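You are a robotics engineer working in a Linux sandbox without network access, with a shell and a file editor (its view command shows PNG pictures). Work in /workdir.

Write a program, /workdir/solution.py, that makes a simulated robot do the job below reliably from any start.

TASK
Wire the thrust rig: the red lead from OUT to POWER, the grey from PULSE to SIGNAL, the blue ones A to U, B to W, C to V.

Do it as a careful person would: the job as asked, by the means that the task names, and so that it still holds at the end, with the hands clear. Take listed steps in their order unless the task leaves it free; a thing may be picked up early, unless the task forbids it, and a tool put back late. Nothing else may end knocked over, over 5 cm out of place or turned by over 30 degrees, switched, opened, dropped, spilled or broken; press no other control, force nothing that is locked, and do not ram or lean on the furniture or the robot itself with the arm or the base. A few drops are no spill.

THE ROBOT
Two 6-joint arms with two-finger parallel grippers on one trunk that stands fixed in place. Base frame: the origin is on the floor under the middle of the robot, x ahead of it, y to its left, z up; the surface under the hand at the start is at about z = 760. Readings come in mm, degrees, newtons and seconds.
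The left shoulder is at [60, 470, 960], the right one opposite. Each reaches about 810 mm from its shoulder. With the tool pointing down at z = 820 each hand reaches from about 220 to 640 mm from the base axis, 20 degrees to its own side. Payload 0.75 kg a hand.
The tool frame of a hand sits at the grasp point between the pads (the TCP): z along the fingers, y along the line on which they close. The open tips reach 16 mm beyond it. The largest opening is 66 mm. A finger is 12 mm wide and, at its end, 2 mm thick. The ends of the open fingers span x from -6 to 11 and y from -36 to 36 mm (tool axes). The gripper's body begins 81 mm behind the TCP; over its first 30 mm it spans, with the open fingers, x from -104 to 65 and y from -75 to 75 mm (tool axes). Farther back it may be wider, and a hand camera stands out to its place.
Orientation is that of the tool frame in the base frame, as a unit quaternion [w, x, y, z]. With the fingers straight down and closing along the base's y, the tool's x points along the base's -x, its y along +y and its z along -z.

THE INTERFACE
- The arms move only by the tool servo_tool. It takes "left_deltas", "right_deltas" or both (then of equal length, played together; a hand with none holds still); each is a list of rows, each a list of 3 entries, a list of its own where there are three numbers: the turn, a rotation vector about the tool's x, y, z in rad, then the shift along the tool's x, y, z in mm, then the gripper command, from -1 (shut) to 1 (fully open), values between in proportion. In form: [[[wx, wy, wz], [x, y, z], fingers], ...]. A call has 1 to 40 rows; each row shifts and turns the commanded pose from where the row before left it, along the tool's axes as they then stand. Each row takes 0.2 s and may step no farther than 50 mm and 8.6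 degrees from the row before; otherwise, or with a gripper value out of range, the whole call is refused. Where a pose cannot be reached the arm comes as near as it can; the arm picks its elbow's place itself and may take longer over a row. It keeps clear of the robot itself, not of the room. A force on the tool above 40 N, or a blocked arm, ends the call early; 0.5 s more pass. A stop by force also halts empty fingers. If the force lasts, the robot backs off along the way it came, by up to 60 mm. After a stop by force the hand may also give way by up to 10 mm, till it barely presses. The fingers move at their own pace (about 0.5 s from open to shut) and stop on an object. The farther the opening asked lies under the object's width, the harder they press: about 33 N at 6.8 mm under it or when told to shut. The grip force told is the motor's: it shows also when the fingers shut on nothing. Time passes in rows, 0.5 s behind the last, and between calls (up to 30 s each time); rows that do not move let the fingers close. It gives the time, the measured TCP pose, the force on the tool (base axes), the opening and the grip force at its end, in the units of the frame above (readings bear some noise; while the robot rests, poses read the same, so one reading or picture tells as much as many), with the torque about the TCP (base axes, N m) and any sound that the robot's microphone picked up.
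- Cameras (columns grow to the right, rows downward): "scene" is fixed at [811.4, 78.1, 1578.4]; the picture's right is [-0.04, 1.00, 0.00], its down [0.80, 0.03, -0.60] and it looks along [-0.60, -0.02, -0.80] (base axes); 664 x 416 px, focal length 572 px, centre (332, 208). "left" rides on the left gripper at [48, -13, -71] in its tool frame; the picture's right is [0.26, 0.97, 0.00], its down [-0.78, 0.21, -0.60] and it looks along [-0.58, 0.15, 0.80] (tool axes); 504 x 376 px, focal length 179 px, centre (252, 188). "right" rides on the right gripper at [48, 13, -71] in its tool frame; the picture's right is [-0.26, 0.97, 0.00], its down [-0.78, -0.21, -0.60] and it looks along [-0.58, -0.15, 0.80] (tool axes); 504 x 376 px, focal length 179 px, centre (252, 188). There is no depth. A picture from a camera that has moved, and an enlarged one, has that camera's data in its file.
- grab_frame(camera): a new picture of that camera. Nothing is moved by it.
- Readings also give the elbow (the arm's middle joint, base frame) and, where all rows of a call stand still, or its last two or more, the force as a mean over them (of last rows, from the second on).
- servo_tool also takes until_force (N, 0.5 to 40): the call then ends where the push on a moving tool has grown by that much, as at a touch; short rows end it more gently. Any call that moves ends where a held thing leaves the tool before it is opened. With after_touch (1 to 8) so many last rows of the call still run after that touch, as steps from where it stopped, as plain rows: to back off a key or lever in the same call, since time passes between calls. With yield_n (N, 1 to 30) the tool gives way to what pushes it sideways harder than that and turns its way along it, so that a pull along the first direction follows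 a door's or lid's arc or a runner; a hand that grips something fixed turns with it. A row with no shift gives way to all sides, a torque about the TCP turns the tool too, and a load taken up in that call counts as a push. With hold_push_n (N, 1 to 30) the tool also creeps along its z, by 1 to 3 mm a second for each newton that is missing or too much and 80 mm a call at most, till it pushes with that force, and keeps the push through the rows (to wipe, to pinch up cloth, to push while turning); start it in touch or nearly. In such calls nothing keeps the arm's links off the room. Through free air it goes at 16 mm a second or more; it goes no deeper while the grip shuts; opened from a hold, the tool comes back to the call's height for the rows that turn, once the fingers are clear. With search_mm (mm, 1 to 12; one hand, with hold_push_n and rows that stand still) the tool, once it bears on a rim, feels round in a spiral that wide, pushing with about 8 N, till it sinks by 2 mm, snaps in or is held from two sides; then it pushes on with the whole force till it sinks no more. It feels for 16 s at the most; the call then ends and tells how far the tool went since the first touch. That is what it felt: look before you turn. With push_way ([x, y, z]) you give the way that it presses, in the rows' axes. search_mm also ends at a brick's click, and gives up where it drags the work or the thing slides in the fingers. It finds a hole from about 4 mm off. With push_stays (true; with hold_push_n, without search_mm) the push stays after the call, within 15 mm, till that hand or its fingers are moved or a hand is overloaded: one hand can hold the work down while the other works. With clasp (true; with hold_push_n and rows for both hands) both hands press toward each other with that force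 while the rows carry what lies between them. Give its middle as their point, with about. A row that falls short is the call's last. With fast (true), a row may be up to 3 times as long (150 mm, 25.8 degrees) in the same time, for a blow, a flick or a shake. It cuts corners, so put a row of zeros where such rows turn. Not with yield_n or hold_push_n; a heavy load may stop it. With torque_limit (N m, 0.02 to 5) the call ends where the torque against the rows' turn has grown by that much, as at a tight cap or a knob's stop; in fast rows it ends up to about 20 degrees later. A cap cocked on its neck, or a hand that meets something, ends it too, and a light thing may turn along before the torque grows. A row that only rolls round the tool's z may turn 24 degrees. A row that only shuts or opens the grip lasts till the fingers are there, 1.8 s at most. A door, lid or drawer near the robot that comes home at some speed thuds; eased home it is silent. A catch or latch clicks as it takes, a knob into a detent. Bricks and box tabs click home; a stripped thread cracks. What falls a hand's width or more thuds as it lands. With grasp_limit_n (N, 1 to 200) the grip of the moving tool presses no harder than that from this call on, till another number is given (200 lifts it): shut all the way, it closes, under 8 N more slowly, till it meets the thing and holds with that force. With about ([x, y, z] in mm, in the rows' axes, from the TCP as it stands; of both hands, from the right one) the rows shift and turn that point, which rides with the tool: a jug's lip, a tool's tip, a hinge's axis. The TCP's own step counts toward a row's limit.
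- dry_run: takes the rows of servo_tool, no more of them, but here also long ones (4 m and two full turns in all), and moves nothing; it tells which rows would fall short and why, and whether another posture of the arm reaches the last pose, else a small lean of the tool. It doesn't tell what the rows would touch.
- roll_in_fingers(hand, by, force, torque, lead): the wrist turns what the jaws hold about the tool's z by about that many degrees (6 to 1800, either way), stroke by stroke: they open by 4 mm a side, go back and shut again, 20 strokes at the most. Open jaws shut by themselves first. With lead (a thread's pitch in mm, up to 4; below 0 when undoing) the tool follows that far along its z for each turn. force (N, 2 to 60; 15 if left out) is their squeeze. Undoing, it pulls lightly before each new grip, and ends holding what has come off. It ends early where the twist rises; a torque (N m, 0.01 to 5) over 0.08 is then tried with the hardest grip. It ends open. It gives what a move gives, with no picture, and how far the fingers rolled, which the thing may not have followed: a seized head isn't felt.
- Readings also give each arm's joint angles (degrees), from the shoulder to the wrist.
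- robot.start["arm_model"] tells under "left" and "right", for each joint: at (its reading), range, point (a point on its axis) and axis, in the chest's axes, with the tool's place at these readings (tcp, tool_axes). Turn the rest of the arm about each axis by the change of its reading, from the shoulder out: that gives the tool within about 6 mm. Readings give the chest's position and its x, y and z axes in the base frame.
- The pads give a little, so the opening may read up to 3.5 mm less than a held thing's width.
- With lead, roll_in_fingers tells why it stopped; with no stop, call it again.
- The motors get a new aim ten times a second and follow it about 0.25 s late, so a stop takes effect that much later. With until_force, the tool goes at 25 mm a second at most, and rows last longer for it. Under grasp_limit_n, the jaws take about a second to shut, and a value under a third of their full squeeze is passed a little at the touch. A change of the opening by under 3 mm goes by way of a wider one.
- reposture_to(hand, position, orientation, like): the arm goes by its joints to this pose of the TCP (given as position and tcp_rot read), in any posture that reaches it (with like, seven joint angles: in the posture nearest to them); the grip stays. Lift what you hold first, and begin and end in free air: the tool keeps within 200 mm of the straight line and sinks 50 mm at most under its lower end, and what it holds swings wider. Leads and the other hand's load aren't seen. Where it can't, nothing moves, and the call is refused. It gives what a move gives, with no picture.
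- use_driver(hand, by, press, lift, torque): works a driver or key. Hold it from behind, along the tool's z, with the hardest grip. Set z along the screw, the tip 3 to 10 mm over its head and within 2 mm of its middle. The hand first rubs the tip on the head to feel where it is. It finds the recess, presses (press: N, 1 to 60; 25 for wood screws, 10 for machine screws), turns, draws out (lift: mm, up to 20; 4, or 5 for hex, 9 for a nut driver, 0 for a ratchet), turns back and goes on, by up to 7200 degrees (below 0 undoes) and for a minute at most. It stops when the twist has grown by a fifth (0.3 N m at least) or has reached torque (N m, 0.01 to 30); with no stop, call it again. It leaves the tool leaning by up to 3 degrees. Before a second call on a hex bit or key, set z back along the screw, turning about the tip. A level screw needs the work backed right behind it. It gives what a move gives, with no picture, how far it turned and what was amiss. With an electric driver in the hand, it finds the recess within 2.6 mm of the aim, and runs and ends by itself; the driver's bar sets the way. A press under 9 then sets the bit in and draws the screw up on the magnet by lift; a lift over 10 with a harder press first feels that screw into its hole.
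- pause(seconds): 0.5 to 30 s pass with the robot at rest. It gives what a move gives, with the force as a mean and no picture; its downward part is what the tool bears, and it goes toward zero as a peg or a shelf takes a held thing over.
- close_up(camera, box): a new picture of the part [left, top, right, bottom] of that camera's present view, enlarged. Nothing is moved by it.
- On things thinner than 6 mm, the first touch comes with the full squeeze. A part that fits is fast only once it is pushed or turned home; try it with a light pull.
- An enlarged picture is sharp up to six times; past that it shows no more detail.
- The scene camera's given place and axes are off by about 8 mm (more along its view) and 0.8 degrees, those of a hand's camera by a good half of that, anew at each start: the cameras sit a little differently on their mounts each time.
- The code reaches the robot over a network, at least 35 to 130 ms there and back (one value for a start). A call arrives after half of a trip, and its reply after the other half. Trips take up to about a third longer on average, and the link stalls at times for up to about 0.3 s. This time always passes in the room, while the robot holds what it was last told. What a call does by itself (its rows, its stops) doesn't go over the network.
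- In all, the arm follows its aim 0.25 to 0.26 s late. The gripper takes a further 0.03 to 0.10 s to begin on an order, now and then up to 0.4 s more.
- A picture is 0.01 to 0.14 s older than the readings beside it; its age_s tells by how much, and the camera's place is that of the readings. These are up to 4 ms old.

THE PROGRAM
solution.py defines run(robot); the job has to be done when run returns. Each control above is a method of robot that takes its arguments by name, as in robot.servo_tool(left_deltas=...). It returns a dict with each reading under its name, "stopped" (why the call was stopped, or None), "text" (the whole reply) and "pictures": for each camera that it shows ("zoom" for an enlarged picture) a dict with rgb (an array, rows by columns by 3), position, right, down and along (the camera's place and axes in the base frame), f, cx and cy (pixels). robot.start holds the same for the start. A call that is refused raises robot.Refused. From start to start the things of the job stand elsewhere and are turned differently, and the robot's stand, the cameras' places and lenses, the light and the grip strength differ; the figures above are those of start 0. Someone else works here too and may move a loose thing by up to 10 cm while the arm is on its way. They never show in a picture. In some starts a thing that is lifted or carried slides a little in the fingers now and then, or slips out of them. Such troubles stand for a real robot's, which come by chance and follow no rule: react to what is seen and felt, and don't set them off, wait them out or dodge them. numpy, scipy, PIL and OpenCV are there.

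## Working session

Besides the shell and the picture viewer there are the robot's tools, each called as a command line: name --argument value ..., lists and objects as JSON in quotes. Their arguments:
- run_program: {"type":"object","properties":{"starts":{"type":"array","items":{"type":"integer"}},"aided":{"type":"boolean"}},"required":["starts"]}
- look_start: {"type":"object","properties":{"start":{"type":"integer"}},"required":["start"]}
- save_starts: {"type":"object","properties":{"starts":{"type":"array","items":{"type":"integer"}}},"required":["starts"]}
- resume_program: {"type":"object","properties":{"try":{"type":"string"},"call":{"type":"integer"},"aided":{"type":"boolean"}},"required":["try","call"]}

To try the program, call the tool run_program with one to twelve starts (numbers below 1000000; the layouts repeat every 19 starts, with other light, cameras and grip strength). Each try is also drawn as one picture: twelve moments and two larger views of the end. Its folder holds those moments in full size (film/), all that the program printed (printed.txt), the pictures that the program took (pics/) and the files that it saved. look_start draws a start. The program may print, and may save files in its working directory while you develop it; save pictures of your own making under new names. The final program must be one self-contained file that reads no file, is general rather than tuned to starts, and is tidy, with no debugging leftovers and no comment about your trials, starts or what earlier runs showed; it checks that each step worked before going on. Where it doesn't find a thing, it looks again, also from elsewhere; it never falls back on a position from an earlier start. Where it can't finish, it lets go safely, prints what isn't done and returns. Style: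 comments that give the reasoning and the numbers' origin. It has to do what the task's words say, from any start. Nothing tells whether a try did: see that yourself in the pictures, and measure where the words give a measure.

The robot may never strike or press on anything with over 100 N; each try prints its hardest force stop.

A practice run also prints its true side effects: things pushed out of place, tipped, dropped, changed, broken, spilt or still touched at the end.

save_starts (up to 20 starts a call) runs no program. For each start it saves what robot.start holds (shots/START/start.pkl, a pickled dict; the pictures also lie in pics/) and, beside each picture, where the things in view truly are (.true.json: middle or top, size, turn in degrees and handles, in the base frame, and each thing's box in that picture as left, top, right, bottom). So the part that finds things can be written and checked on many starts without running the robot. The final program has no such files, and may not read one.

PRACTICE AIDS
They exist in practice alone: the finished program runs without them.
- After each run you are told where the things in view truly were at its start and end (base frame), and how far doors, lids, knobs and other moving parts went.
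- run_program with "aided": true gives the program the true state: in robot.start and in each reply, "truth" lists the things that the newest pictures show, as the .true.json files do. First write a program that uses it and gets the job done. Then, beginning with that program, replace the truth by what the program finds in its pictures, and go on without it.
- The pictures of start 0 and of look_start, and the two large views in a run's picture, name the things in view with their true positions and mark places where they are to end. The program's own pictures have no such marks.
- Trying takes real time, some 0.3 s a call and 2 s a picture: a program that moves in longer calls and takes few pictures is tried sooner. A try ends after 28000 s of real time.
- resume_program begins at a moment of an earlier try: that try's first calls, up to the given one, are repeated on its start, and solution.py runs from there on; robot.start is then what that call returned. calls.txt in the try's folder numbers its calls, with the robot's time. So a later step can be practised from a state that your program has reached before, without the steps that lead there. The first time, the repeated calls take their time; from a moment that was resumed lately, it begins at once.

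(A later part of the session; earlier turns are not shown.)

```bash
cd /workdir && cat src/50_room.py src/70_plan.py
```

```text
# ---------------------------------------------------------------------------------------------------
# The hand's shape and what it must not touch
# ---------------------------------------------------------------------------------------------------

# One hand measured in the other's pictures (tool frame). A finger is a wedge; each row is a section:
# z, its least and greatest x, its thickness. Behind the fingers: their rail, the camera, the housing.
FINGER = np.array([[-72, -20, 20, 28], [-50, -28, 29, 28], [-32, -22, 20, 25], [-12, -14, 16, 16], [16, -2.6, 9.4, 2]])
HAND_BLOCKS = np.array([[[-38, -75, -100], [30, 75, -73]], [[40, -26, -94], [66, 26, -68]],
                        [[-115, -24, -140], [-40, 24, -95]]])
PAD = np.array([3.0, 0.0, 16.0])  # the middle of the fingers' ends

# The boxes as lowest and highest corners in the rig's frame; then the controller's fins, the load cell,
# the motor, and the back of the table with whatever stands there.
BOXES = np.array([[[0, 205, -40], [68, 285, 30]], [[0, 123, -40], [68, 187, 30]],
                  [[0, -106, -40], [68, 107, 30]], [[0, -264, -40], [68, -125, 30]]], float)
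FITTINGS = np.array([[[18, -100, 0], [68, 100, 40]], [[24, -250, 0], [68, -140, 58]],
                     [[20, -252, 0], [68, -205, 92]], [[72, -600, -40], [400, 700, 85]]], float)
PLATFORM = np.array([[[-400, -700, 600], [168, 700, 835]]], float)  # the robot's own, in the base frame
TABLE_FRONT, TABLE_RIGHT = -198.0, -470.0  # its edges in the rig's frame


def finger_section(z):
    """Least x, greatest x and thickness of a finger at these z."""
    return (np.interp(z, FINGER[:, 0], FINGER[:, k]) for k in (1, 2, 3))


def finger_points(opening, side):
    z = np.r_[np.arange(16, -20, -4), np.linspace(-20, -72, 8)]
    front, back, thick = finger_section(z)
    return np.array([np.column_stack([x, side * (opening / 2 + part * thick), z])
                     for x in np.linspace(front, back, 6) for part in (0, 0.5, 1)]).reshape(-1, 3)


@functools.lru_cache(None)
def hand_points(opening):
    """Points all over the hand, closer together than a plug is thick where they could meet one."""
    blocks = [np.stack(np.meshgrid(*(np.linspace(a, b, int((b - a) / 20) + 2) for a, b in zip(*block))), -1)
              for block in HAND_BLOCKS]
    return np.vstack([finger_points(opening, -1), finger_points(opening, 1)] + [b.reshape(-1, 3) for b in blocks])


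def box_distance(points, boxes):
    """From each point to the nearest box; negative inside."""
    beyond = np.maximum(boxes[:, 0] - points[..., None, :], points[..., None, :] - boxes[:, 1])
    return (np.linalg.norm(np.maximum(beyond, 0), axis=-1) + np.minimum(beyond.max(-1), 0)).min(-1)


def behind_fingers(view, margin, sides=(-1, 1)):
    """A mask of the pixels that the fingers cover, margin mm wider all round at their tips."""
    mask = np.zeros(view.rgb.shape[:2], np.uint8)
    for side in sides:
        pixels = view.project(finger_points(view.width, side) @ view.tool.T + view.tcp)
        hull = cv2.convexHull(np.clip(pixels, -9999, 9999).astype(np.int32))
        cv2.fillConvexPoly(mask, hull, 1)
        cv2.polylines(mask, [hull], True, 1, 1 + int(2 * margin * view.f / 100))
    return mask > 0


class Room:
    """The hard things round the work, the plugs that are in included."""

    def __init__(self, rig):
        self.rig = rig
        self.filled = set()

    def seated_boxes(self):
        plug = np.array([[-BODY_LENGTH - BOOT_LENGTH - 3, -7.5, -7.5], [0, 7.5, 7.5]])
        return np.array([plug + [0, SOCKETS[name][1], 0] for name in self.filled]).reshape(-1, 2, 3)

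    def distance(self, points):
        boxes = np.vstack([BOXES, FITTINGS, self.seated_boxes()])
        return np.minimum(box_distance(self.rig.local(points), boxes), box_distance(points, PLATFORM))

    def clearance(self, tcp, tool, opening):
        """The hand's distance from them; behind the fingers, also from what may lie on the table."""
        local = hand_points(round(opening))
        points = local @ tool.T + tcp
        return min(self.distance(points).min(), points[local[:, 2] < -60, 2].min() - self.rig.table - 18)
# ---------------------------------------------------------------------------------------------------
# Choosing grasps
# ---------------------------------------------------------------------------------------------------

HOVER = 52.0  # over a grasp: clears the plugs that are in (42 mm), yet what slips falls only a little


class Grasp:
    """A way to hold a plug or a cable. frame: x along the thing, z the side that the hand comes from."""

    def __init__(self, pad, frame, pitch, opening, cost):
        self.pad, self.frame, self.pitch, self.opening, self.cost = pad, frame, pitch, opening, cost

    def pose(self, above=0.0):
        tool = self.frame @ hand_axes(0, self.pitch)
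        return self.pad + above * self.frame[:, 2] - tool @ PAD, tool

    def joints(self, arm):
        """The arm's angles at the grasp, or None if it cannot get both there and above it."""
        q = arm.solve(*self.pose())
        high = None if q is None else arm.solve(*self.pose(HOVER))
        fine = high is not None and np.abs(high - q).max() < 40 * DEG
        return q if fine and min(q[2], high[2]) > 38 * DEG and abs(q[5]) < 166 * DEG else None

    def moved(self, origin, to, yaw):
        """The same hold on the thing, once its point origin has gone elsewhere and it has turned."""
        spin = turn(UP * yaw)
        return Grasp(to + spin @ (self.pad - origin), spin @ self.frame, self.pitch, self.opening, self.cost)


def along_frame(direction, roll):
    heading, climb = np.arctan2(direction[1], direction[0]), np.arcsin(unit(direction)[2])
    return turn(UP * heading) @ turn([0, -climb, 0]) @ turn([roll, 0, 0])


def turning(plug):
    """Positive if this plug belongs in the left one of its lead's sockets, so that the cable ends up in a
    plain U; the other way round it would have to cross itself."""
    mate = plug.mate
    if np.linalg.norm(plug.cable[-1] - mate.tail) > 1:
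        return cross(mate.middle - plug.middle, plug.axes[:, 0] + mate.axes[:, 0])[2]
    steps = np.diff(np.vstack([plug.middle, plug.cable, mate.middle]), axis=0)
    return wrap(np.diff(np.arctan2(steps[:, 1], steps[:, 0]))).sum() + plug.heading - mate.heading


class Planner:
    """Weighs grasps against what a survey shows. Costs are in rough units: 1 is a small blemish, 5 is about
    as bad as having to move the thing first."""

    def __init__(self, room, survey, failed):
        self.room, self.rig, self.survey, self.failed = room, room.rig, survey, failed
        self.known = {}

    def clutter(self, but=None):
        """Points of all cables, and of all plugs but one."""
        shell = np.array(list(itertools.product(np.linspace(-23, -2, 5), (-4.5, 4.5), (-4.5, 4.5))))
        points = np.vstack([self.survey.points] + [
            np.vstack([shell @ plug.axes.T + plug.place, np.linspace(plug.tail, plug.tip, 13)])
            for plug in self.survey.plugs if plug is not but])
        points[points[:, 2] < self.rig.table + 4.5, 2] = self.rig.table + CABLE_RADIUS
        return points

    def weigh(self, grasps, clutter, floor):
        """Drop the grasps that would hit something hard, and add to the others what they would touch."""
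        kept = []
        for grasp in grasps:
            tcp, tool = grasp.pose()
            if (hand_points(grasp.opening) @ tool[2]).min() + tcp[2] < self.rig.table + floor:
                continue
            clearance = self.room.clearance(tcp, tool, grasp.opening)
            if clearance < 2:
                continue
            local = (clutter - tcp) @ tool
            x, y, z = local.T
            front, back, thick = finger_section(z)
            # How deep a point lies in the fingers' outline, seen along the line on which they close.
            depth = ramp(np.minimum(np.minimum(x - front, back - x), PAD[2] - z - 0.5), -3.5, 0)
            beside = np.abs(y) - grasp.opening / 2
            pinched = depth * ramp(beside, 3, 1) * (z > -60)
            pressed = depth * ramp(beside - thick, 3.5, 1) * (z > -72)
            brushed = box_distance(local, HAND_BLOCKS) < 4
            grasp.cost += (1.5 * ramp(clearance, 8, 2) + 0.8 * pinched.sum() + 0.6 * pressed.sum() + 0.1 * brushed.sum()
                           + sum(2.5 * (np.linalg.norm(grasp.pad - pad) < 4) + (np.linalg.norm(grasp.pad - pad) < 15)
                                 for pad in self.failed))
            kept.append(grasp)
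        return sorted(kept, key=lambda grasp: grasp.cost)

    def on_plug(self, plug, backwards=False):
        """Grasps across a plug's body. The fingers lean towards the pin, which keeps them off the box when
        the plug goes in; shallow grasps pass over cables that lie beside it."""
        if (plug, backwards) not in self.known:
            direction = plug.axes[:, 0] * (-1 if backwards else 1)
            face = along_frame(direction, 0).T @ plug.axes[:, 2]
            lies = wrap(4 * np.arctan2(-face[1], face[2])) / 4
            grasps = []
            for pitch, roll, behind, opening, depth in itertools.product(
                    (20, 14, 29), (0, 12, -12, 24, -24), (13, 18, 9), (26, 20), (2.0, -0.7, -2.5)):
                frame = along_frame(direction, lies + roll * DEG)
                cost = (0.012 * (pitch - 20) ** 2 + 0.003 * roll ** 2 + 0.15 * abs(behind - 13) + 0.08 * (26 - opening)
                        + 0.11 * (2 - depth) ** 2 + 0.5 * backwards)
                grasps.append(Grasp(plug.at(-behind) - depth * frame[:, 2], frame, pitch * DEG, opening, cost))
            self.known[plug, backwards] = self.weigh(grasps, self.clutter(plug), 1.0)
        return self.known[plug, backwards]

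    def on_cable(self, plug, along):
        """Grasps on a plug's cable, this far from its boot, with the fingertips down on the table."""
        near, place, far = resample(plug.cable, along + np.array([-8, 0, 8]))
        clutter = self.clutter()
        own = cKDTree(resample(plug.cable, along + np.arange(-24, 25, 2)) * [1, 1, 0.3])
        pad = np.r_[place[:2], max(place[2] - 8, self.rig.table - 0.5)]
        grasps = [Grasp(pad, along_frame(way * (near - far) * [1, 1, 0], roll * DEG), pitch * DEG, opening,
                        0.15 * abs(roll) + 0.06 * abs(pitch) + 0.1 * (18 - opening))
                  for way in (1, -1) for roll in (0, 10, -10) for pitch in (0, 14, -14, 26) for opening in (18, 12)]
        for grasp in grasps:  # a leaning hand meets the table with a corner
            tcp, tool = grasp.pose()
            grasp.pad = pad + UP * max(0, self.rig.table - 0.5 - tcp[2] - (hand_points(grasp.opening) @ tool[2]).min())
        return self.weigh(grasps, clutter[own.query(clutter * [1, 1, 0.3])[0] > 2], -1.0)

    def seat(self, arm, name, pitch):
        """How an arm gets a plug into a socket: (roll, angles), or None. The pins are round, so the hand may
        roll about them towards its own shoulder, which it needs for the middle of the row."""
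        if (arm, name, pitch) not in self.known:
            self.known[arm, name, pitch] = None
            for roll in -arm.sign * np.arange(0, 36, 7) * DEG:
                grasp = Grasp(self.rig.world([-10, SOCKETS[name][1], 0]), along_frame(self.rig.axes[:, 0], roll), pitch, 20, 0)
                q = arm.solve(*grasp.pose())
                if q is not None and q[2] > 48 * DEG and self.room.clearance(*grasp.pose(), 20) > 0:
                    self.known[arm, name, pitch] = roll, q
                    break
        return self.known[arm, name, pitch]

    def direct(self, plug, name):
        """The best way to take a plug and put it in without a change of grip: (cost, arm, grasp, roll)."""
        best = np.inf, None, None, None
        for arm in self.rig.arms:
            for grasp in self.on_plug(plug)[:80]:
                seat = self.seat(arm, name, grasp.pitch)
                if seat is None:
                    continue
                cost = grasp.cost + 3 * abs(seat[0])
                q = grasp.joints(arm) if cost < best[0] else None
                # The long way round would wind the cable up.
                if q is not None and abs(seat[1][5] - q[5]) < 200 * DEG:
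                    best = cost, arm, grasp, seat[0]
        return best

    def in_the_way(self, middles, name):
        """From 0 to 1, how badly plugs lying here would be covered by a socket's plug and its cable."""
        local = self.rig.local(middles)
        return ramp(np.abs(local[..., 1] - SOCKETS[name][1]), 42, 30) * ramp(local[..., 0], -115, -85)

    def spots(self, plug, avoid, target):
        """Where a plug might be laid, best first: (cost, middle, heading). Free table, not in front of the
        sockets to avoid, near the socket that it is meant for, and within its cable's reach."""
        rig, clutter = self.rig, self.clutter(plug)
        own = cKDTree(plug.cable[path_lengths(plug.cable) < 110]).query(clutter)[0] < 7
        tree = cKDTree(np.vstack([clutter[~own, :2], [[0, 0]]]))
        x, y, heading = (grid.ravel() for grid in np.meshgrid(
            np.arange(-160, -60, 10), np.arange(-340, 400, 10), np.arange(-90, 91, 30) * DEG))
        middles = rig.world(np.column_stack([x, y, np.full(len(x), BODY_HALF - SOCKET_HEIGHT)]))
        ways = np.column_stack([np.cos(heading), np.sin(heading)])
        gaps = np.min([tree.query(middles[:, :2] + along * ways)[0] for along in (-18, -6, 6, 18)], 0)
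        moves = np.linalg.norm(middles - plug.middle, axis=1)
        costs = (4 * ramp(gaps, 24, 6) + moves / 70 + 5 * ramp(moves, 30, 15) + 0.5 * np.abs(heading)
                 + 0.6 * np.abs(wrap(heading - plug.heading)) + 3 * ramp(middles[:, 0], 300, 270)
                 + ramp(x, -135, -160) + np.abs(y - SOCKETS[target][1]) / 90)
        for name in avoid:
            costs += 6 * self.in_the_way(middles, name) + 2 * ramp(np.abs(y - SOCKETS[name][1]), 30, 15)
        if plug.mate is not None:
            costs += 20 * ramp(np.linalg.norm(middles - plug.mate.tail, axis=1), 190, 260)
        return [(costs[k], middles[k], heading[k]) for k in np.argsort(costs)[:60]]

    def shift(self, plug, avoid, target):
        """The best way to lay a plug where it can be taken for its socket: (cost, arm, grasp, same grasp there)."""
        best = np.inf, None, None, None
        takes = []
        for arm, backwards in itertools.product(self.rig.arms, (False, True)):
            found = ((arm, grasp, grasp.joints(arm)) for grasp in self.on_plug(plug, backwards)[:50])
            takes += itertools.islice((take for take in found if take[2] is not None), 2)
        for spot_cost, middle, heading in self.spots(plug, avoid, target) if takes else ():
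            later = Grasp(middle, turn(UP * heading), 22 * DEG, 26, 0)
            if not any(self.seat(arm, target, later.pitch) and later.joints(arm) is not None for arm in self.rig.arms):
                spot_cost += 4
            for arm, grasp, q in takes:
                cost = grasp.cost + 0.4 * spot_cost
                if cost < best[0]:
                    there = grasp.moved(plug.middle, middle + UP, wrap(heading - plug.heading))
                    there.frame = along_frame(there.frame[:, 0] * [1, 1, 0], 0)
                    q_there = there.joints(arm)
                    if (q_there is not None and abs(q_there[5] - q[5]) < 200 * DEG
                            and self.room.clearance(*there.pose(), there.opening) > 6):
                        best = cost, arm, grasp, there
        return best

    def drag(self, plug, avoid, target):
        """The best way to pull a plug that cannot be grasped into the open by its cable; as shift."""
        best = np.inf, None, None, None
        spots = self.spots(plug, avoid, target)[:30]
        for along in np.arange(10, min(path_lengths(plug.cable)[-1] - 8, 160), 15):
            for arm, grasp in itertools.product(self.rig.arms, self.on_cable(plug, along)[:4]):
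                grip_cost = grasp.cost + 1.5 + along / 50
                q = grasp.joints(arm) if grip_cost < best[0] else None
                for spot_cost, middle, _ in spots if q is not None else ():
                    # The plug trails the hand, so the hand has to go past the spot by the cable between.
                    end = middle + unit(middle - plug.middle) * 0.8 * np.linalg.norm(grasp.pad - plug.middle)
                    local = np.clip(self.rig.local(end), [TABLE_FRONT + 20, -380, -99], [-60, 450, 99])
                    end, wanted = self.rig.world(np.r_[local[:2], 4 - SOCKET_HEIGHT]), end
                    cost = grip_cost + 0.4 * spot_cost + np.linalg.norm(end - wanted) / 30
                    taut = (plug.mate is not None and plug.mate.socket
                            and np.linalg.norm(end - plug.mate.tail) > CABLE_LENGTH - along - 60)
                    there = grasp.moved(grasp.pad, end, 0.0)
                    if cost < best[0] and not taut and self.clear_between(arm, grasp, there):
                        best = cost, arm, grasp, there
        return best

    def clear_between(self, arm, grasp, there):
        """Whether the shut hand can slide straight from one place to the other."""
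        q, q_there = grasp.joints(arm), there.joints(arm)
        return q_there is not None and abs(q_there[5] - q[5]) < np.pi and all(
            self.room.clearance(tcp, grasp.pose()[1], 4) > 4 for tcp in np.linspace(grasp.pose()[0], there.pose()[0], 9)[1:])
```

```bash
cd /workdir && cat src/60_survey.py; cat sv.py; cat lg.sh; for s in 20 21 22 23 24 25 26; do echo == $s; ./lg.sh runs/015_start$s 200; done
```

```text
# ---------------------------------------------------------------------------------------------------
# The leads on the table, from several views
# ---------------------------------------------------------------------------------------------------

COLOURS = ("red", "grey", "blue")
PLUG_COUNT = {"red": 2, "grey": 2, "blue": 6}
CABLE_RADIUS = 1.9
CABLE_LENGTH = 312.0  # from boot to boot, as traced in pictures

# The space in front of and beside the boxes, cut into cells (rig frame).
GRID_CORNER = np.array([-250.0, -490.0, -SOCKET_HEIGHT - 3.5])
GRID_CELL = np.array([2.0, 2.0, 2.5])
GRID_SHAPE = (160, 530, 34)


def pixel_values(image, pixels):
    return ndimage.map_coordinates(image, pixels.T[::-1], order=1, output=np.float32)


def behind_boxes(eye, points):
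    """Which points (rig frame) one of the boxes hides from the eye."""
    with np.errstate(divide="ignore", invalid="ignore"):
        crossings = (BOXES + [[-2], [2]] - eye) / (points - eye)[:, None, None]
    enters, leaves = crossings.min(2).max(2), crossings.max(2).min(2)
    return ((enters < leaves) & (enters < 1)).any(1)


def carve(rig, views):
    """For each colour, how surely each cell holds a lead: all views that see the cell have to agree. That
    removes glare and whatever else only looks like a lead from one side."""
    pictures = []
    for view in views:
        free = ~behind_fingers(view, 2.0)
        red, grey, blue = (likeness(view.rgb, colour) * free for colour in COLOURS)
        # The varnish's sheen is greyish too, but stays warmer than a lead until its red channel is full.
        r, _, b = np.moveaxis(view.rgb.astype(np.float32), -1, 0)
        grey *= ramp((b + 8) / (r + 8), 0.78, 0.88) * ramp(r, 251, 243)
        # Beyond the table's edge all is grey; there only what is thin and brighter than its ground counts.
        level = cv2.blur(r, (2, 2))
        thin = ramp(cv2.morphologyEx(level, cv2.MORPH_TOPHAT, np.ones((11, 11))) / (level + 8), 0.1, 0.2)
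        picture = np.dstack([red, grey, blue, free, thin]).astype(np.float32)
        pictures.append(np.maximum(picture, 0.5 * cv2.dilate(picture, np.ones((3, 3)))))  # poses are a pixel off
    count = np.zeros(GRID_SHAPE, np.float32)
    for view, picture in zip(views, pictures):
        lens = np.array([[view.f, 0, view.centre[0]], [0, view.f, view.centre[1]], [0, 0, 1]]) @ view.axes.T
        any_colour = picture[..., :3].max(2)
        for level in range(GRID_SHAPE[2]):
            corner = rig.world(GRID_CORNER + GRID_CELL * [0, 0, level]) - view.place
            to_picture = lens @ np.column_stack([rig.axes[:, 1] * GRID_CELL[1], rig.axes[:, 0] * GRID_CELL[0], corner])
            count[..., level] += cv2.warpPerspective(any_colour, to_picture, GRID_SHAPE[1::-1],
                                                     flags=cv2.INTER_LINEAR | cv2.WARP_INVERSE_MAP)
    cells = np.argwhere(count > 1.0)
    cells = cells[box_distance(GRID_CORNER + cells * GRID_CELL, BOXES) > 2]
    local = GRID_CORNER + cells * GRID_CELL
    points = rig.world(local)
    yes, no = np.zeros((3, len(cells))), np.zeros((3, len(cells)))
    for view, picture in zip(views, pictures):
        pixels = view.project(points)
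        *likes, seen, thin = (pixel_values(picture[..., k], pixels) for k in range(5))
        likes[1] *= np.maximum(thin, local[:, 0] > TABLE_FRONT + 0.6 * (local[:, 2] + SOCKET_HEIGHT))
        weight = ramp(np.linalg.norm(points - view.place, axis=1), 560, 480)
        beside = local[:, 0] > -2
        weight[beside] *= ~behind_boxes(rig.local(view.place), local[beside])
        yes += weight * likes
        no += weight * (seen - np.maximum(likes, 0.8 * np.max(likes, 0)))  # another lead may lie in front
    # Grey cannot be told from the boxes' tops, nor from the motor's stand.
    yes[1] *= (box_distance(local * [1, 1, 0], BOXES) > 4) & (local[:, 1] > -120)
    volumes = np.zeros((3,) + GRID_SHAPE, np.float32)
    volumes[(slice(None),) + tuple(cells.T)] = ramp(yes / (yes + no + 1e-6), 0.55, 0.9) * ramp(yes, 1.2, 2.0)
    return dict(zip(COLOURS, volumes))


def centre_points(volume):
    """Points about 3 mm apart along the middle of whatever fills the volume (rig frame), and which of them
    are sure. The faint ones, where the views disagree by a little, only serve to bridge gaps."""
    blur = (0.7, 0.7, 1.2)
    smooth = ndimage.gaussian_filter(volume, blur, mode="constant")
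    ridge = (smooth > 0.06) & (smooth >= ndimage.maximum_filter(smooth, (1, 1, 5)))
    cells = np.argwhere(ridge & (smooth > 0.8 * ndimage.maximum_filter(smooth, (3, 3, 5))))
    cells = cells[np.argsort(-smooth[tuple(cells.T)])]
    around = np.array(list(itertools.product((-1, 0, 1), (-1, 0, 1), range(-2, 3))))
    near = np.clip(cells[:, None] + around, 0, np.array(GRID_SHAPE) - 1)
    weights = smooth[tuple(np.moveaxis(near, -1, 0))] ** 2
    points = GRID_CORNER + GRID_CELL * (near * weights[..., None]).sum(1) / weights.sum(1, keepdims=True)
    kept = np.ones(len(points), bool)
    for k, crowd in enumerate(cKDTree(points * [1, 1, 0.5]).query_ball_point(points * [1, 1, 0.5], 2.4)):
        if kept[k]:
            kept[crowd] = False
            kept[k] = True
    return points[kept], smooth[tuple(cells[kept].T)] > 0.25


def plug_pattern():
    """Places round a level plug's middle, with weights: for the body and the boot, against what is round."""
    parts = ((1.0, (-10, -6, -2, 2, 6, 10), (-4.5, 0, 4.5)), (0.2, (-15, -17), (-2, 0, 2)),
             (0.3, (-22, -26, -30, -34, -38), (0,)), (-0.25, (-10, -5, 0, 5, 10), (-9.5, 9.5)),
             (-0.15, (-18, -22), (-7, 7)), (-0.25, (16, 19), (-5, -3, 3, 5)), (-0.2, (22, 26, 30, 34, 38), (0,)))
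    return np.array([(x, y, 0, weight / len(xs) / len(ys)) for weight, xs, ys in parts for x in xs for y in ys])


def plug_guesses(volume):
    """Middles (rig frame) and headings of what is as thick as a plug and shaped like one, best first."""
    cells = np.argwhere(ndimage.uniform_filter(volume, (5, 5, 1)) > 0.7)
    cells = cells[(cells[:, 2] >= 4) & (cells[:, 2] % 2 == 0)]  # level 4 is the middle of a lying plug
    pattern, headings = plug_pattern(), np.arange(36) * 10 * DEG
    scores = np.zeros((len(cells), len(headings)))
    for k, heading in enumerate(headings):
        places = cells[:, None] + pattern[:, :3] @ turn(UP * heading).T / GRID_CELL
        scores[:, k] = ndimage.map_coordinates(volume, places.T, order=1).T @ pattern[:, 3] - 0.006 * cells[:, 2]
    middles, best, guesses = GRID_CORNER + cells * GRID_CELL, scores.max(1), []
    while len(guesses) < 12 and len(best) and best.max() > 0.85:
        k = best.argmax()
        guesses.append((middles[k], headings[scores[k].argmax()], best[k]))
        offsets = np.abs((middles - middles[k]) @ turn(UP * guesses[-1][1]))
        best[(offsets[:, 0] < 22) & (offsets[:, 1] < 11) & (offsets[:, 2] < 21)] = 0
    return guesses


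def trace_cables(points, sure, plugs):
    """The smoothest way along the points from each plug's boot to each other's: {(i, j): (cost, path)};
    (i, i) is as much of a plug's cable as can be followed safely. The search runs over links between points,
    so that it can charge for the bend from link to link and go straight on where cables cross."""
    ends = np.array([plug.at(-BODY_LENGTH - np.array([1.0, BOOT_LENGTH])) for plug in plugs]).reshape(-1, 3)
    nodes = np.vstack([ends, points])
    flat = nodes * [1, 1, 0.6]  # heights are less sure than places
    tree = cKDTree(flat)
    links = tree.query_pairs(26.0, output_type="ndarray")
    links = links[((links >= len(ends)) | (links % 2 == 1)).all(1)]
    links = links[np.linalg.norm(flat[links[:, 0]] - flat[links[:, 1]], axis=1) > 5]
    links = np.vstack([np.arange(len(ends)).reshape(-1, 2), links])
    lengths = np.linalg.norm(flat[links[:, 0]] - flat[links[:, 1]], axis=1)
    along = np.linspace(flat[links[:, 0]], flat[links[:, 1]], 7)[1:-1]
    astray = sum(share * ramp(near.query(along)[0], 1.8, 3.2).mean(0)
                 for share, near in ((0.75, tree), (0.25, cKDTree(flat[np.r_[[True] * len(ends), sure]]))))
    astray[:len(plugs)] = 0
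    costs = lengths * (0.01 + 0.8 * astray) + 0.4 * np.maximum(lengths - 11, 0)
    reverse = len(links)
    links, costs = np.vstack([links, links[:, ::-1]]), np.tile(costs, 2)
    ways = unit(flat[links[:, 1]] - flat[links[:, 0]])
    leaves, reaches = (sparse.csr_matrix((np.ones(len(links)), (np.arange(len(links)), links[:, k])),
                                         shape=(len(links), len(nodes))) for k in (0, 1))
    before, after = (reaches @ leaves.T).nonzero()
    bends = np.arccos(np.clip((ways[before] * ways[after]).sum(1), -1, 1))
    gentle = bends < 75 * DEG
    graph = sparse.csr_matrix(((costs[after] + 12 * bends ** 2)[gentle], (before[gentle], after[gentle])),
                              shape=(len(links),) * 2)
    totals, previous = csgraph.dijkstra(graph, indices=np.arange(len(plugs)), return_predecessors=True)
    spans = np.linalg.norm(nodes[links[:, 1]] - nodes[links[:, 0]], axis=1)
    runs = np.tile(spans, (len(plugs), 1)) * (previous >= 0)  # from the boot to each link's end, by doubling
    back = np.where(previous >= 0, previous, np.arange(len(links)))
    for _ in range(7):
        runs, back = runs + np.take_along_axis(runs, back, 1), np.take_along_axis(back, back, 1)

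    def way_to(i, link):
        path = [nodes[links[link, 1]]]
        while previous[i, link] >= 0:
            path.append(nodes[links[link, 0]])
            link = previous[i, link]
        return np.array(path[::-1])

    traces, opposite = {}, np.roll(np.arange(len(links)), reverse)
    for i in range(len(plugs)):
        traces[i, i] = 0, way_to(i, np.argmax(np.where((totals[i] < 25) & (runs[i] < CABLE_LENGTH), runs[i], -1)))
    # Where a cable touches itself the smoothest way is a short cut. So the ways from both ends may meet in
    # any link, and their sum has to be as long as a cable.
    for i, j in itertools.combinations(range(len(plugs)), 2):
        excess = runs[i] + runs[j, opposite] - spans - CABLE_LENGTH
        through = totals[i] + totals[j, opposite] + 25 * np.log1p((excess / 15) ** 2)
        link = through.argmin()
        if through[link] < np.inf:
            path = np.vstack([way_to(i, link), way_to(j, opposite[link])[-3::-1]])
            traces[i, j], traces[j, i] = (through[link], path), (through[link], path[::-1])
    return traces


def path_lengths(path):
    return np.r_[0, np.cumsum(np.linalg.norm(np.diff(path, axis=0), axis=1))]


def pairings(items):
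    """All ways to pair the items off; of an odd number, one stays single."""
    if len(items) < 2:
        return [[]]
    ways = [[(items[0], mate)] + rest for mate in items[1:] for rest in pairings([k for k in items[1:] if k != mate])]
    return ways + (pairings(items[1:]) if len(items) % 2 else [])


def resample(path, along=None):
    """The points at these distances along a path; by default one every 3 mm."""
    lengths = path_lengths(path)
    along = np.linspace(0, lengths[-1], int(lengths[-1] / 3) + 1) if along is None else along
    return np.stack([np.interp(along, lengths, path[:, k]) for k in range(3)], -1)


class Survey:
    """What lies where. plugs: all that were found, each with its socket, its mate and its cable's path as
    far as it has them. points: places along all cables."""

    def __init__(self, rig, views, filled):
        self.rig, self.views, self.plugs = rig, views, []
        self.clouds = {}  # DBG
        masks = {view: behind_fingers(view, 2.0) for view in views}
        self.hidden = lambda view, points: ((pixel_values(masks[view], view.project(points)) > 0)
                                            | behind_boxes(rig.local(view.place), rig.local(points) - [3, 0, 0]))
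        points = []
        for colour, volume in carve(rig, views).items():
            plugs = self.find_plugs(colour, volume, filled)
            cloud, sure = centre_points(volume)
            cloud = rig.world(cloud)
            self.clouds[colour] = cloud[sure]  # DBG
            cable = np.all([plug.distance(cloud) > 2 for plug in plugs] + [np.ones_like(sure)], 0)
            if plugs:
                self.pair(plugs, cloud[cable], sure[cable])
            cloud = cloud[cable & sure]
            points += [plug.cable for k, plug in enumerate(plugs) if plug.mate not in plugs[:k]]
            # The cloud has phantoms between parallel cables, so it counts only if the traces are not complete.
            if sum(plug.traced for plug in plugs) < PLUG_COUNT[colour]:
                points.append(cloud[cKDTree(np.vstack(points + [np.zeros(3)])).query(cloud)[0] > 5])
            self.plugs += plugs
        self.points = np.vstack(points)

    def fit(self, guess, spread):
        views = sorted(self.views, key=lambda view: np.linalg.norm(view.place - guess.middle))[:5]
        return fit_plug(guess, views, spread, (3, 2, 2, 1.5, 1.5), self.hidden)

    def find_plugs(self, colour, volume, filled):
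        rig, plugs = self.rig, []
        for name in (name for name in SOCKETS if name in filled and SOCKETS[name][0] == colour):
            core = np.array([[x, SOCKETS[name][1] + y, 0] for x in (-6, -10, -14, -18, -22) for y in (-4, 0, 4)])
            share = ndimage.map_coordinates(volume, ((core - GRID_CORNER) / GRID_CELL).T, order=1).mean()
            if share > 0.3:
                plugs.append(Plug(colour, rig.socket(name), rig.axes, share))
                plugs[-1].socket = name
        loose = []
        for middle, heading, score in plug_guesses(volume):
            plug = self.fit(lying_plug(colour, rig.world(middle), heading + rig.yaw), [3, 3, 4, 5, 8, 10])
            if plug.support < 0.5:  # a metal pin can pass for a grey cable
                flipped = self.fit(lying_plug(colour, plug.middle, plug.heading + np.pi), [3, 3, 4, 5, 8, 10])
                plug = flipped if flipped.support > plug.support + 0.15 else plug
            support = plug.support
            if plug.middle[2] < rig.table + BODY_HALF + 2 and np.abs(plug.axes[2, :2]).max() < 9 * DEG:
                # As good as flat on the table, which is surer than what the pictures say of height and tilt.
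                plug = lying_plug(colour, np.r_[plug.middle[:2], rig.table + BODY_HALF], plug.heading)
            plug.support = support
            plug.score = score  # DBG
            loose.append(plug)
        for plug in sorted(loose, key=lambda plug: -plug.support):
            if plug.support > 0.3 and all(np.linalg.norm(plug.middle - other.middle) > 11 for other in plugs):
                plugs.append(plug)
        self.rejected = getattr(self, "rejected", []) + [p for p in loose if p not in plugs[:PLUG_COUNT[colour]]]  # DBG
        return plugs[:PLUG_COUNT[colour]]

    def pair(self, plugs, points, sure):
        """Which plugs share a cable: the pairing whose traces are smooth, as long as a cable, and leave no
        cable over. Plugs that were put in as a pair are taken to be one unless the pictures clearly object."""
        traces = trace_cables(points, sure, plugs)

        def cost(pairing):
            total, gaps = 0.0, np.full(len(points), np.inf)
            for i, j in pairing:
                total -= 100 * ((plugs[i].socket, plugs[j].socket) in LEADS)
                if (i, j) not in traces:
                    total += 200
                    continue
                bends, path = traces[i, j]
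                total += min(bends, 200)
                gaps = np.minimum(gaps, cKDTree(path).query(points)[0])
            return total + 0.5 * (gaps[sure] > 9).sum()

        ranked = sorted(pairings(list(range(len(plugs)))), key=cost)
        self.margin = cost(ranked[1]) - cost(ranked[0]) if len(ranked) > 1 else np.inf  # DBG
        mates = dict(ranked[0] + [pair[::-1] for pair in ranked[0]])
        for k, plug in enumerate(plugs):
            plug.mate = plugs[mates[k]] if k in mates else None
            bends, path = traces.get((k, mates.get(k)), (np.inf, None))
            plug.traced = bends < 200 and abs(path_lengths(path)[-1] - CABLE_LENGTH) < 35
            plug.cable = resample(path if plug.traced else traces[k, k][1])
            plug.bends = traces.get((k, mates.get(k)), [0])[0]  # DBG
"""sv.py run call... : plan pictures of the surveys that precede these calls;  raw as first arg: the raw views"""
import sys
from viz import *
A=sys.argv[1:];raw=A[0]=='raw';A=A[raw:];ims=[]
for a in A:
    if 'start' in a:K,arms,rig=scene('runs/'+a);run=a;continue
    s=[s for s in K['survey'] if s['call']<=int(a)][-1]
    for v in s['views']:v.locate()
    if raw:
        V=[v.rgb[::-1,::-1,::-1] for v in s['views']]
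        ims+=V;continue
    S=Survey(rig,s['views'],s['filled']);ims.append(plan(S,run+' %d'%s['call']))
    print(a,'m%.0f'%S.margin,' '.join('%s%s(%d,%d)%.2f/L%d/%d'%(p.colour[0],p.socket or '',*rig.local(p.middle)[:2],p.support,path_lengths(p.cable)[-1],p.bends) for p in S.plugs),'REJ',*['%s(%d,%d,%d)%.2f'%(p.colour[0],*rig.local(p.middle)+[0,0,35],p.support) for p in S.rejected])
if len(ims)>3:
    if len(ims)%2:ims.append(ims[0]*0)
    ims=[np.hstack(ims[k:k+2]) for k in range(0,len(ims),2)]
cv2.imwrite('v/m.png',np.vstack(ims))
#!/bin/bash
# lg.sh run-dir : short event log
grep "^0" $1/log.txt | grep -v -E "SURVEY|calibrated|first" | sed -E 's/^0 \[([0-9]+) [0-9]+s\]/\1/; s/([0-9]\.[0-9])[0-9]/\1/g; s/  +/ /g; s/\[ /[/g' | cut -c1-${2:-125} | tr '\n' '|' | sed -E 's/\|[0-9]+ (width|SEATED|TROUBLE|cable width)/ > \1/g' | tr '|' '\n'
== 20
82 DUE OUT(-38,330) PULSE(-102,356) A(-126,23) B(-31,-160) C(-173,-123) 0.0
82 TOW B [-21.7 -326.3] cost 0.0 right pitch 0 > cable width 1.9
118 DUE OUT(-2,345) PULSE(-102,356) A(-126,24) C(-173,-123) 0.0
118 TOW C [-163.4 -289.7] cost 0.0 right pitch 0 > cable width 1.6
154 DUE OUT(-2,345) PULSE(-101,356) A(-126,24) 0.0
154 TOW A [-94.4 -139.5] cost 0.0 right pitch 0 > cable width 1.4
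190 DUE OUT(-2,345) PULSE(-101,356) 0.4
190 LAY PULSE [-113.9 190.4] cost 0.0 left pitch 0 > cable width 1.6
227 DUE OUT(-38,330) 1.4
227 TOW OUT [-21.7 176.7] cost 0.8 left pitch -14 > cable width 2.2
263 PLUG OUT [-99.8 178.0] cost 0.0 left pitch 20 open 26 pad [-13. -2.] lean 0 roll 0 > width 11.9 > SEATED OUT 0 8
306 PLUG POWER [-52.1 178.5] cost 0.0 left pitch 20 open 26 pad [-13. -2.] lean 0 roll 0 > width 11.9 > SEATED POWER 0 14
350 PLUG PULSE [-88.0 321.9] cost 0.0 left pitch 20 open 26 pad [-13. -2.] lean 0 roll 0 > width 11.9 > TROUBLE a move ended early: stopped in row 6 (left hand): the force on the tool passed its limit at 40 N (the readings are from after the stop); the commanded pose is now the measured one
406 DUE PULSE(-38,143) 2.1
406 TOW PULSE [-177.2 161.4] cost 0.0 left pitch 0 > cable width 1.4 > TROUBLE a grey plug is not to be seen
462 PLUG PULSE [-125.8 347.6 ] cost 0.4 left pitch 20 open 26 pad [-13. -2.] lean -10 roll 0 > width 11.9 > SEATED PULSE 0 14 > TROUBLE a grey plug is not to be seen > TROUBLE it is not clear which plug is meant for SIGNAL > TROUBLE it is not clear which plug is meant for SIGNAL > TROUBLE it is not clear which plug is meant for SIGNAL > TROUBLE it is not clear which plug is meant for SIGNAL > TROUBLE it is not clear which plug is meant for SIGNAL
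627 real 2426.5 cpu 130.4
== 21
82 DUE OUT(18,330) PULSE(-165,265) A(-151,19) B(-67,-139) C(-164,-44) 0.0
82 TOW B [-52.4 -305.3] cost 0.0 right pitch 0 > cable width 1.8
118 DUE OUT(18,330) PULSE(-165,265) A(-151,19) C(-164,-44) 0.4
118 LAY PULSE [-200.5 103.6] cost 0.0 left pitch 0 > cable width 1.2
155 DUE OUT(18,330) A(-111,19) C(-164,-44) 0.5
155 TOW C [-154.0 -210.5] cost 0.0 right pitch 0 > cable width 2.1
191 DUE OUT(-21,328) 0.0
191 TOW OUT [-45.3 181.5] cost 0.0 left pitch 0 > cable width 1.8
227 PLUG POWER [-53.2 163.0] cost 0.0 left pitch 20 open 26 pad [-13. -2.] lean 0 roll 0 > width 11.7 > SEATED POWER 0 8
270 PLUG OUT [-81.1 190.5] cost 0.0 left pitch 20 open 26 pad [-13. -2.] lean 0 roll 0 > width 12.0 > SEATED OUT 0 8
313 PLUG PULSE [-87.4 321.2] cost 0.0 left pitch 20 open 26 pad [-13. -2.] lean 0 roll 0 > width 12.0 > SEATED PULSE 2 14 > TROUBLE a grey plug is not to be seen > TROUBLE it is not clear which plug is meant for SIGNAL > TROUBLE it is not clear which plug is meant for SIGNAL > TROUBLE it is not clear which plug is meant for SIGNAL > TROUBLE it is not clear which plug is meant for SIGNAL > TROUBLE it is not clear which plug is meant for SIGNAL
500 real 1972.0 cpu 99.5
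== 22
82 TROUBLE a red plug is not to be seen
107 DUE OUT(-19,336) PULSE(-166,286) B(-32,-154) C(-117,-77) A(-44,-4) 0.4
107 LAY PULSE [-140.8 121.4] cost 0.0 left pitch 0 > cable width 2.4 > TROUBLE a red plug is not to be seen
169 DUE OUT(-19,336) B(-32,-154) C(-117,-77) A(-44,-4) 1.0
169 TOW C [-94.5 -238.9] cost 0.0 right pitch 0 > cable width 2.4 > TROUBLE a red plug is not to be seen
230 DUE OUT(-19,336) B(-32,-154) A(-44,-4) 1.4
230 TOW B [-22.2 -318.8] cost 0.8 right pitch -14 > cable width 2.4 > TROUBLE a red plug is not to be seen
291 DUE OUT(-19,336) A(-44,-5) 0.0
291 TOW A [-61.8 -149.3] cost 0.0 right pitch 0 > cable width 2.4 > TROUBLE a red plug is not to be seen
352 DUE OUT(-19,336) 0.0
352 TOW OUT [-63.7 181.6] cost 0.0 left pitch 0 > cable width 1.9
388 PLUG POWER [-56.8 172.2] cost 0.0 left pitch 20 open 26 pad [-13. -2.] lean 0 roll 0 > width 11.9 > SEATED POWER 0 8
431 PLUG OUT [-102.8 196.6] cost 0.0 left pitch 20 open 26 pad [-13. -2.] lean 0 roll 0 > width 12.2 > SEATED OUT 0 14
475 PLUG PULSE [-86.7 323.7] cost 0.0 left pitch 20 open 26 pad [-13. -2.] lean 0 roll 0 > width 11.9 > SEATED PULSE 0 14 > TROUBLE a grey plug is not to be seen > TROUBLE it is not clear which plug is meant for SIGNAL > TROUBLE it is not clear which plug is meant for SIGNAL > TROUBLE it is not clear which plug is meant for SIGNAL > TROUBLE it is not clear which plug is meant for SIGNAL > TROUBLE it is not clear which plug is meant for SIGNAL
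640 real 2197.9 cpu 109.1
== 23
82 DUE OUT(-56,299) PULSE(-162,230) A(-95,60) B(-153,-83) C(-136,-187) 0.5
82 TOW C [-90.0 -347.5] cost 0.0 right pitch 0 > cable width 2.1
118 DUE OUT(-55,300) PULSE(-162,230) A(-95,60) B(-153,-83) 1.7
118 TOW B [-61.6 -201.9] cost 0.0 right pitch 0 > cable width 1.9
154 DUE OUT(-56,299) PULSE(-162,230) A(-95,60) 0.0
154 TOW A [-86.7 -107.5] cost 0.0 right pitch 0 > cable width 1.3 > TROUBLE a red plug is not to be seen
215 DUE OUT(-56,299) PULSE(-162,230) 1.9
215 TOW OUT [-123.1 164.9] cost 0.8 left pitch 14 > cable width 2.5
251 DUE PULSE(-149,111) 22.0
251 PLUG POWER [-57.6 177.9] cost 0.4 left pitch 20 open 26 pad [-13. -2.] lean -1 roll -7 > width 12.0 > SEATED POWER 0 8
294 PLUG OUT [-106.2 166.8] cost 0.8 left pitch 20 open 26 pad [-13. -2.] lean 0 roll 0 > width 12.0 > SEATED OUT 0 8 > TROUBLE a grey plug is not to be seen
362 DUE PULSE(-141,131) 22.0
362 HARD PULSE [-141.9 131.8 -28.5 ] 19.8 14.0 3.9 [-140.8 131.5 -26.2] [-89.3 149.0 -25.2] [-131.4 56.5 -35.5 ] [-60. 174.2 -31. ] > cable width 1.9
392 DUE PULSE(-116,219) 22.0
392 HARD SIGNAL [-99.4 225.0 -28.5 ] inf 7.1 5.0 [-98.3 225.4 -26.2] [-118.9 49.5 -25.2] [-45.7 171.5 -33.9] [-140.4 -9.8 -31. ] > cable width 1.9 > TROUBLE a move ended early: stopped in row 23 (left hand): the force on the tool passed its limit at 40 N (the readings are from after the stop); the commanded pose is now the measured one
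428 DUE PULSE(-129,100) 22.0
428 HARD SIGNAL [-97.9 103.1 -28.5 ] 5.9 5.7 3.6 [-96.9 97.7 -27.8] [-129.8 24.5 -26.8] [-81.6 29.8 -35.5 ] [-154.2 -25.2 -31. ] > cable width 1.1 > TROUBLE a grey plug is not to be seen > TROUBLE no loose lead for PULSE and SIGNAL is to be seen > TROUBLE no loose lead for PULSE and SIGNAL is to be seen > TROUBLE no loose lead for PULSE and SIGNAL is to be seen > TROUBLE no loose lead for PULSE and SIGNAL is to be seen
554 real 2178.6 cpu 134.0
== 24
82 DUE OUT(-54,366) PULSE(-168,171) B(-32,-125) C(-129,-98) A(-44,5) 0.0
82 TOW C [-166.9 -260.8] cost 0.0 right pitch 0 > cable width 2.6
118 DUE OUT(-54,366) PULSE(-168,171) B(-32,-125) A(-44,5) 0.5
118 TOW B [-60.7 -289.5] cost 0.0 right pitch 0 > cable width 2.2
154 DUE OUT(-55,366) PULSE(-168,172) A(-44,5) 0.0
154 TOW A [-64.8 -110.5] cost 0.0 right pitch 0 > cable width 2.6
190 DUE OUT(-54,366) PULSE(-168,172) 0.0
190 TOW OUT [-107.3 210.0] cost 0.0 left pitch 0 > cable width 2.6
226 DUE PULSE(-168,171) 0.4
226 LAY PULSE [-170.8 4.6] cost 0.0 left pitch 0 > cable width 2.6
263 PLUG POWER [-58.9 177.8] cost 0.0 left pitch 20 open 26 pad [-13. -2.] lean 0 roll 0 > width 12.2 > SEATED POWER 0 14
307 PLUG OUT [-111.9 197.5] cost 0.0 left pitch 20 open 26 pad [-13. -2.] lean 0 roll 0 > width 12.2 > SEATED OUT 0 14
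351 PLUG PULSE [-95.0 316.6] cost 0.0 left pitch 20 open 26 pad [-13. -2.] lean 0 roll 0 > width 12.2 > SEATED PULSE 0 19 > TROUBLE a grey plug is not to be seen > TROUBLE it is not clear which plug is meant for SIGNAL > TROUBLE it is not clear which plug is meant for SIGNAL > TROUBLE it is not clear which plug is meant for SIGNAL > TROUBLE it is not clear which plug is meant for SIGNAL > TROUBLE it is not clear which plug is meant for SIGNAL
517 real 2014.2 cpu 106.0
== 25
82 DUE OUT(-40,301) PULSE(-141,214) B(-84,-152) C(-158,-96) 0.5
82 TOW B [-60.4 -318.1] cost 0.0 right pitch 0 > cable width 1.9
118 DUE OUT(-40,301) PULSE(-141,214) C(-158,-96) 0.5
118 TOW C [-182.4 -261.9] cost 0.0 right pitch 0 > cable width 1.9
154 DUE OUT(-41,301) PULSE(-141,214) 3.6
154 LAY PULSE [-198.3 59.6] cost 0.0 left pitch 0 > cable width 1.9
191 DUE OUT(-40,301) 0.0
191 TOW OUT [-46.8 136.1] cost 0.0 left pitch 0 > cable width 1.7
227 PLUG POWER [-49.8 184.9] cost 0.0 left pitch 20 open 26 pad [-13. -2.] lean 0 roll 0 > width 12.0 > SEATED POWER 0 14
271 PLUG OUT [-102.6 198.9] cost 0.0 left pitch 20 open 26 pad [-13. -2.] lean 0 roll 0 > width 12.0 > SEATED OUT 0 14
315 PLUG PULSE [-107.3 324.7] cost 0.0 left pitch 20 open 26 pad [-13. -2.] lean 0 roll 0 > width 12.0 > SEATED PULSE 0 19 > TROUBLE a grey plug is not to be seen > TROUBLE it is not clear which plug is meant for SIGNAL
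410 PLUG SIGNAL [-13.0 235.2] cost 2.0 left pitch 20 open 26 pad [-13. -2.] lean 13 roll 0 > TROUBLE the grey plug is not where it was > TROUBLE it is not clear which plug is meant for SIGNAL > TROUBLE it is not clear which plug is meant for SIGNAL
484 HARD SIGNAL [-9.8 237.1 34.6] 5.1 5.4 20.1 [-9.7 233.6 34.8 ] [-70.2 36.4 -27.3] [-15.7 267.3 31.2] [-87.9 17.7 -31. ]
484 PLUG SIGNAL [-9.8 237.1] cost 5.1 left pitch 20 open 26 pad [-13. -2.] lean 19 roll 0 > width 0.0 > TROUBLE the fingers closed to 0.0 mm, which is not a plug held squarely
496 real 2040.8 cpu 109.5
== 26
82 DUE OUT(-44,225) PULSE(-164,222) A(-84,19) B(-163,-55) C(-163,-174) 0.5
82 LAY PULSE [-228.7 68.6] cost 0.0 left pitch 0 > cable width 2.7
119 DUE OUT(-44,225) A(-116,43) B(-163,-55) C(-123,-180) 0.5
119 TOW C [-169.2 -340.9] cost 0.0 right pitch 0 > cable width 1.5
155 DUE OUT(-44,225) A(-84,19) B(-163,-55) 0.5
155 TOW B [-79.8 -202.2 ] cost 0.0 right pitch 0 > cable width 1.5
191 DUE OUT(-43,226) A(-116,43) 0.0
191 TOW A [-64.6 -105.3] cost 0.0 right pitch 0 > cable width 2.2
227 DUE OUT(-44,225) 1.4
227 TOW OUT [-20.1 57.5 ] cost 0.8 left pitch -14 > cable width 2.2
263 PLUG OUT [-95.5 169.5 ] cost 0.0 left pitch 20 open 26 pad [-13. -2.] lean 0 roll 0 > width 11.9 > SEATED OUT 0 8
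306 PLUG POWER [-50.6 168.9] cost 0.0 left pitch 20 open 26 pad [-13. -2.] lean 0 roll 0 > width 11.9 > SEATED POWER 0 8
349 PLUG PULSE [-101.3 316.2] cost 0.0 left pitch 20 open 26 pad [-13. -2.] lean 0 roll 0 > width 12.0 > SEATED PULSE 2 8 > TROUBLE a grey plug is not to be seen > TROUBLE it is not clear which plug is meant for SIGNAL > TROUBLE it is not clear which plug is meant for SIGNAL > TROUBLE it is not clear which plug is meant for SIGNAL > TROUBLE it is not clear which plug is meant for SIGNAL > TROUBLE it is not clear which plug is meant for SIGNAL
535 real 2164.1 cpu 118.9
```

```bash
cd /workdir && python3 sv.py 015_start19 263 352 400 && ls runs/015_start19 runs/015_start19/film | head -60; sed -n 350,385p runs/015_start19/calls.txt | cut -c1-150
```

```text
263 m165 r(-49,178)0.87/L311/36 r(-108,187)0.74/L311/36 g(-87,324)0.77/L314/31 g(-151,321)0.66/L314/31 b(-43,-229)0.78/L312/42 b(-76,-229)0.70/L312/42 b(-108,-301)0.69/L312/27 b(-170,-291)0.68/L312/27 b(-139,-52)0.53/L313/34 b(-79,-49)0.34/L313/34 REJ
352 m165 rOUT(-12,245)1.00/L312/22 rPOWER(-12,84)1.00/L312/22 g(-87,324)0.75/L313/29 g(-152,321)0.65/L313/29 b(-43,-229)0.83/L314/43 b(-108,-301)0.74/L314/26 b(-170,-291)0.74/L314/26 b(-75,-229)0.65/L314/43 b(-139,-52)0.57/L313/30 b(-79,-49)0.56/L313/30 REJ r(-11,245,36)0.74 r(-14,83,35)0.56 b(-109,-320,7)0.10
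400 m165 rOUT(-12,245)1.00/L312/18 rPOWER(-12,84)1.00/L312/18 gPULSE(-12,155)0.94/L176/0 b(-43,-229)0.80/L313/39 b(-171,-291)0.74/L314/35 b(-108,-301)0.70/L314/35 b(-75,-229)0.61/L313/39 b(-139,-52)0.54/L314/33 b(-80,-49)0.52/L314/33 REJ r(-12,245,35)0.68 r(-14,83,35)0.47 g(-12,155,35)0.61
runs/015_start19:
calls.txt
film
film.png
keep.pkl
log.txt
pics
printed.txt
solution.py

runs/015_start19/film:
00_0s.png
01_26s.png
02_52s.png
03_77s.png
04_111s.png
05_155s.png
06_214s.png
07_274s.png
08_346s.png
09_426s.png
10_525s.png
11_617s.png
350 448.4 s close_up
351 448.6 s close_up
352 448.7 s close_up
353 460.2 s servo_tool
354 460.4 s close_up
355 462.3 s servo_tool
356 462.4 s close_up
357 464.1 s servo_tool
358 464.9 s servo_tool
359 466.3 s servo_tool
360 472.1 s servo_tool
361 473.8 s servo_tool
362 475.2 s servo_tool
363 475.3 s close_up
364 476.8 s servo_tool
365 478.2 s servo_tool
366 479.8 s servo_tool
367 479.9 s close_up
368 481.3 s servo_tool
369 482.7 s servo_tool
370 484.6 s servo_tool
371 486.2 s servo_tool
372 488.2 s servo_tool
373 490.7 s servo_tool
374 491.5 s servo_tool
375 493.4 s servo_tool
376 495.6 s servo_tool
377 498.5 s servo_tool
378 498.6 s close_up
379 498.8 s close_up
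380 498.9 s close_up
381 499.1 s close_up
382 501.4 s servo_tool
383 501.5 s close_up
384 501.6 s close_up
385 501.9 s close_up
```

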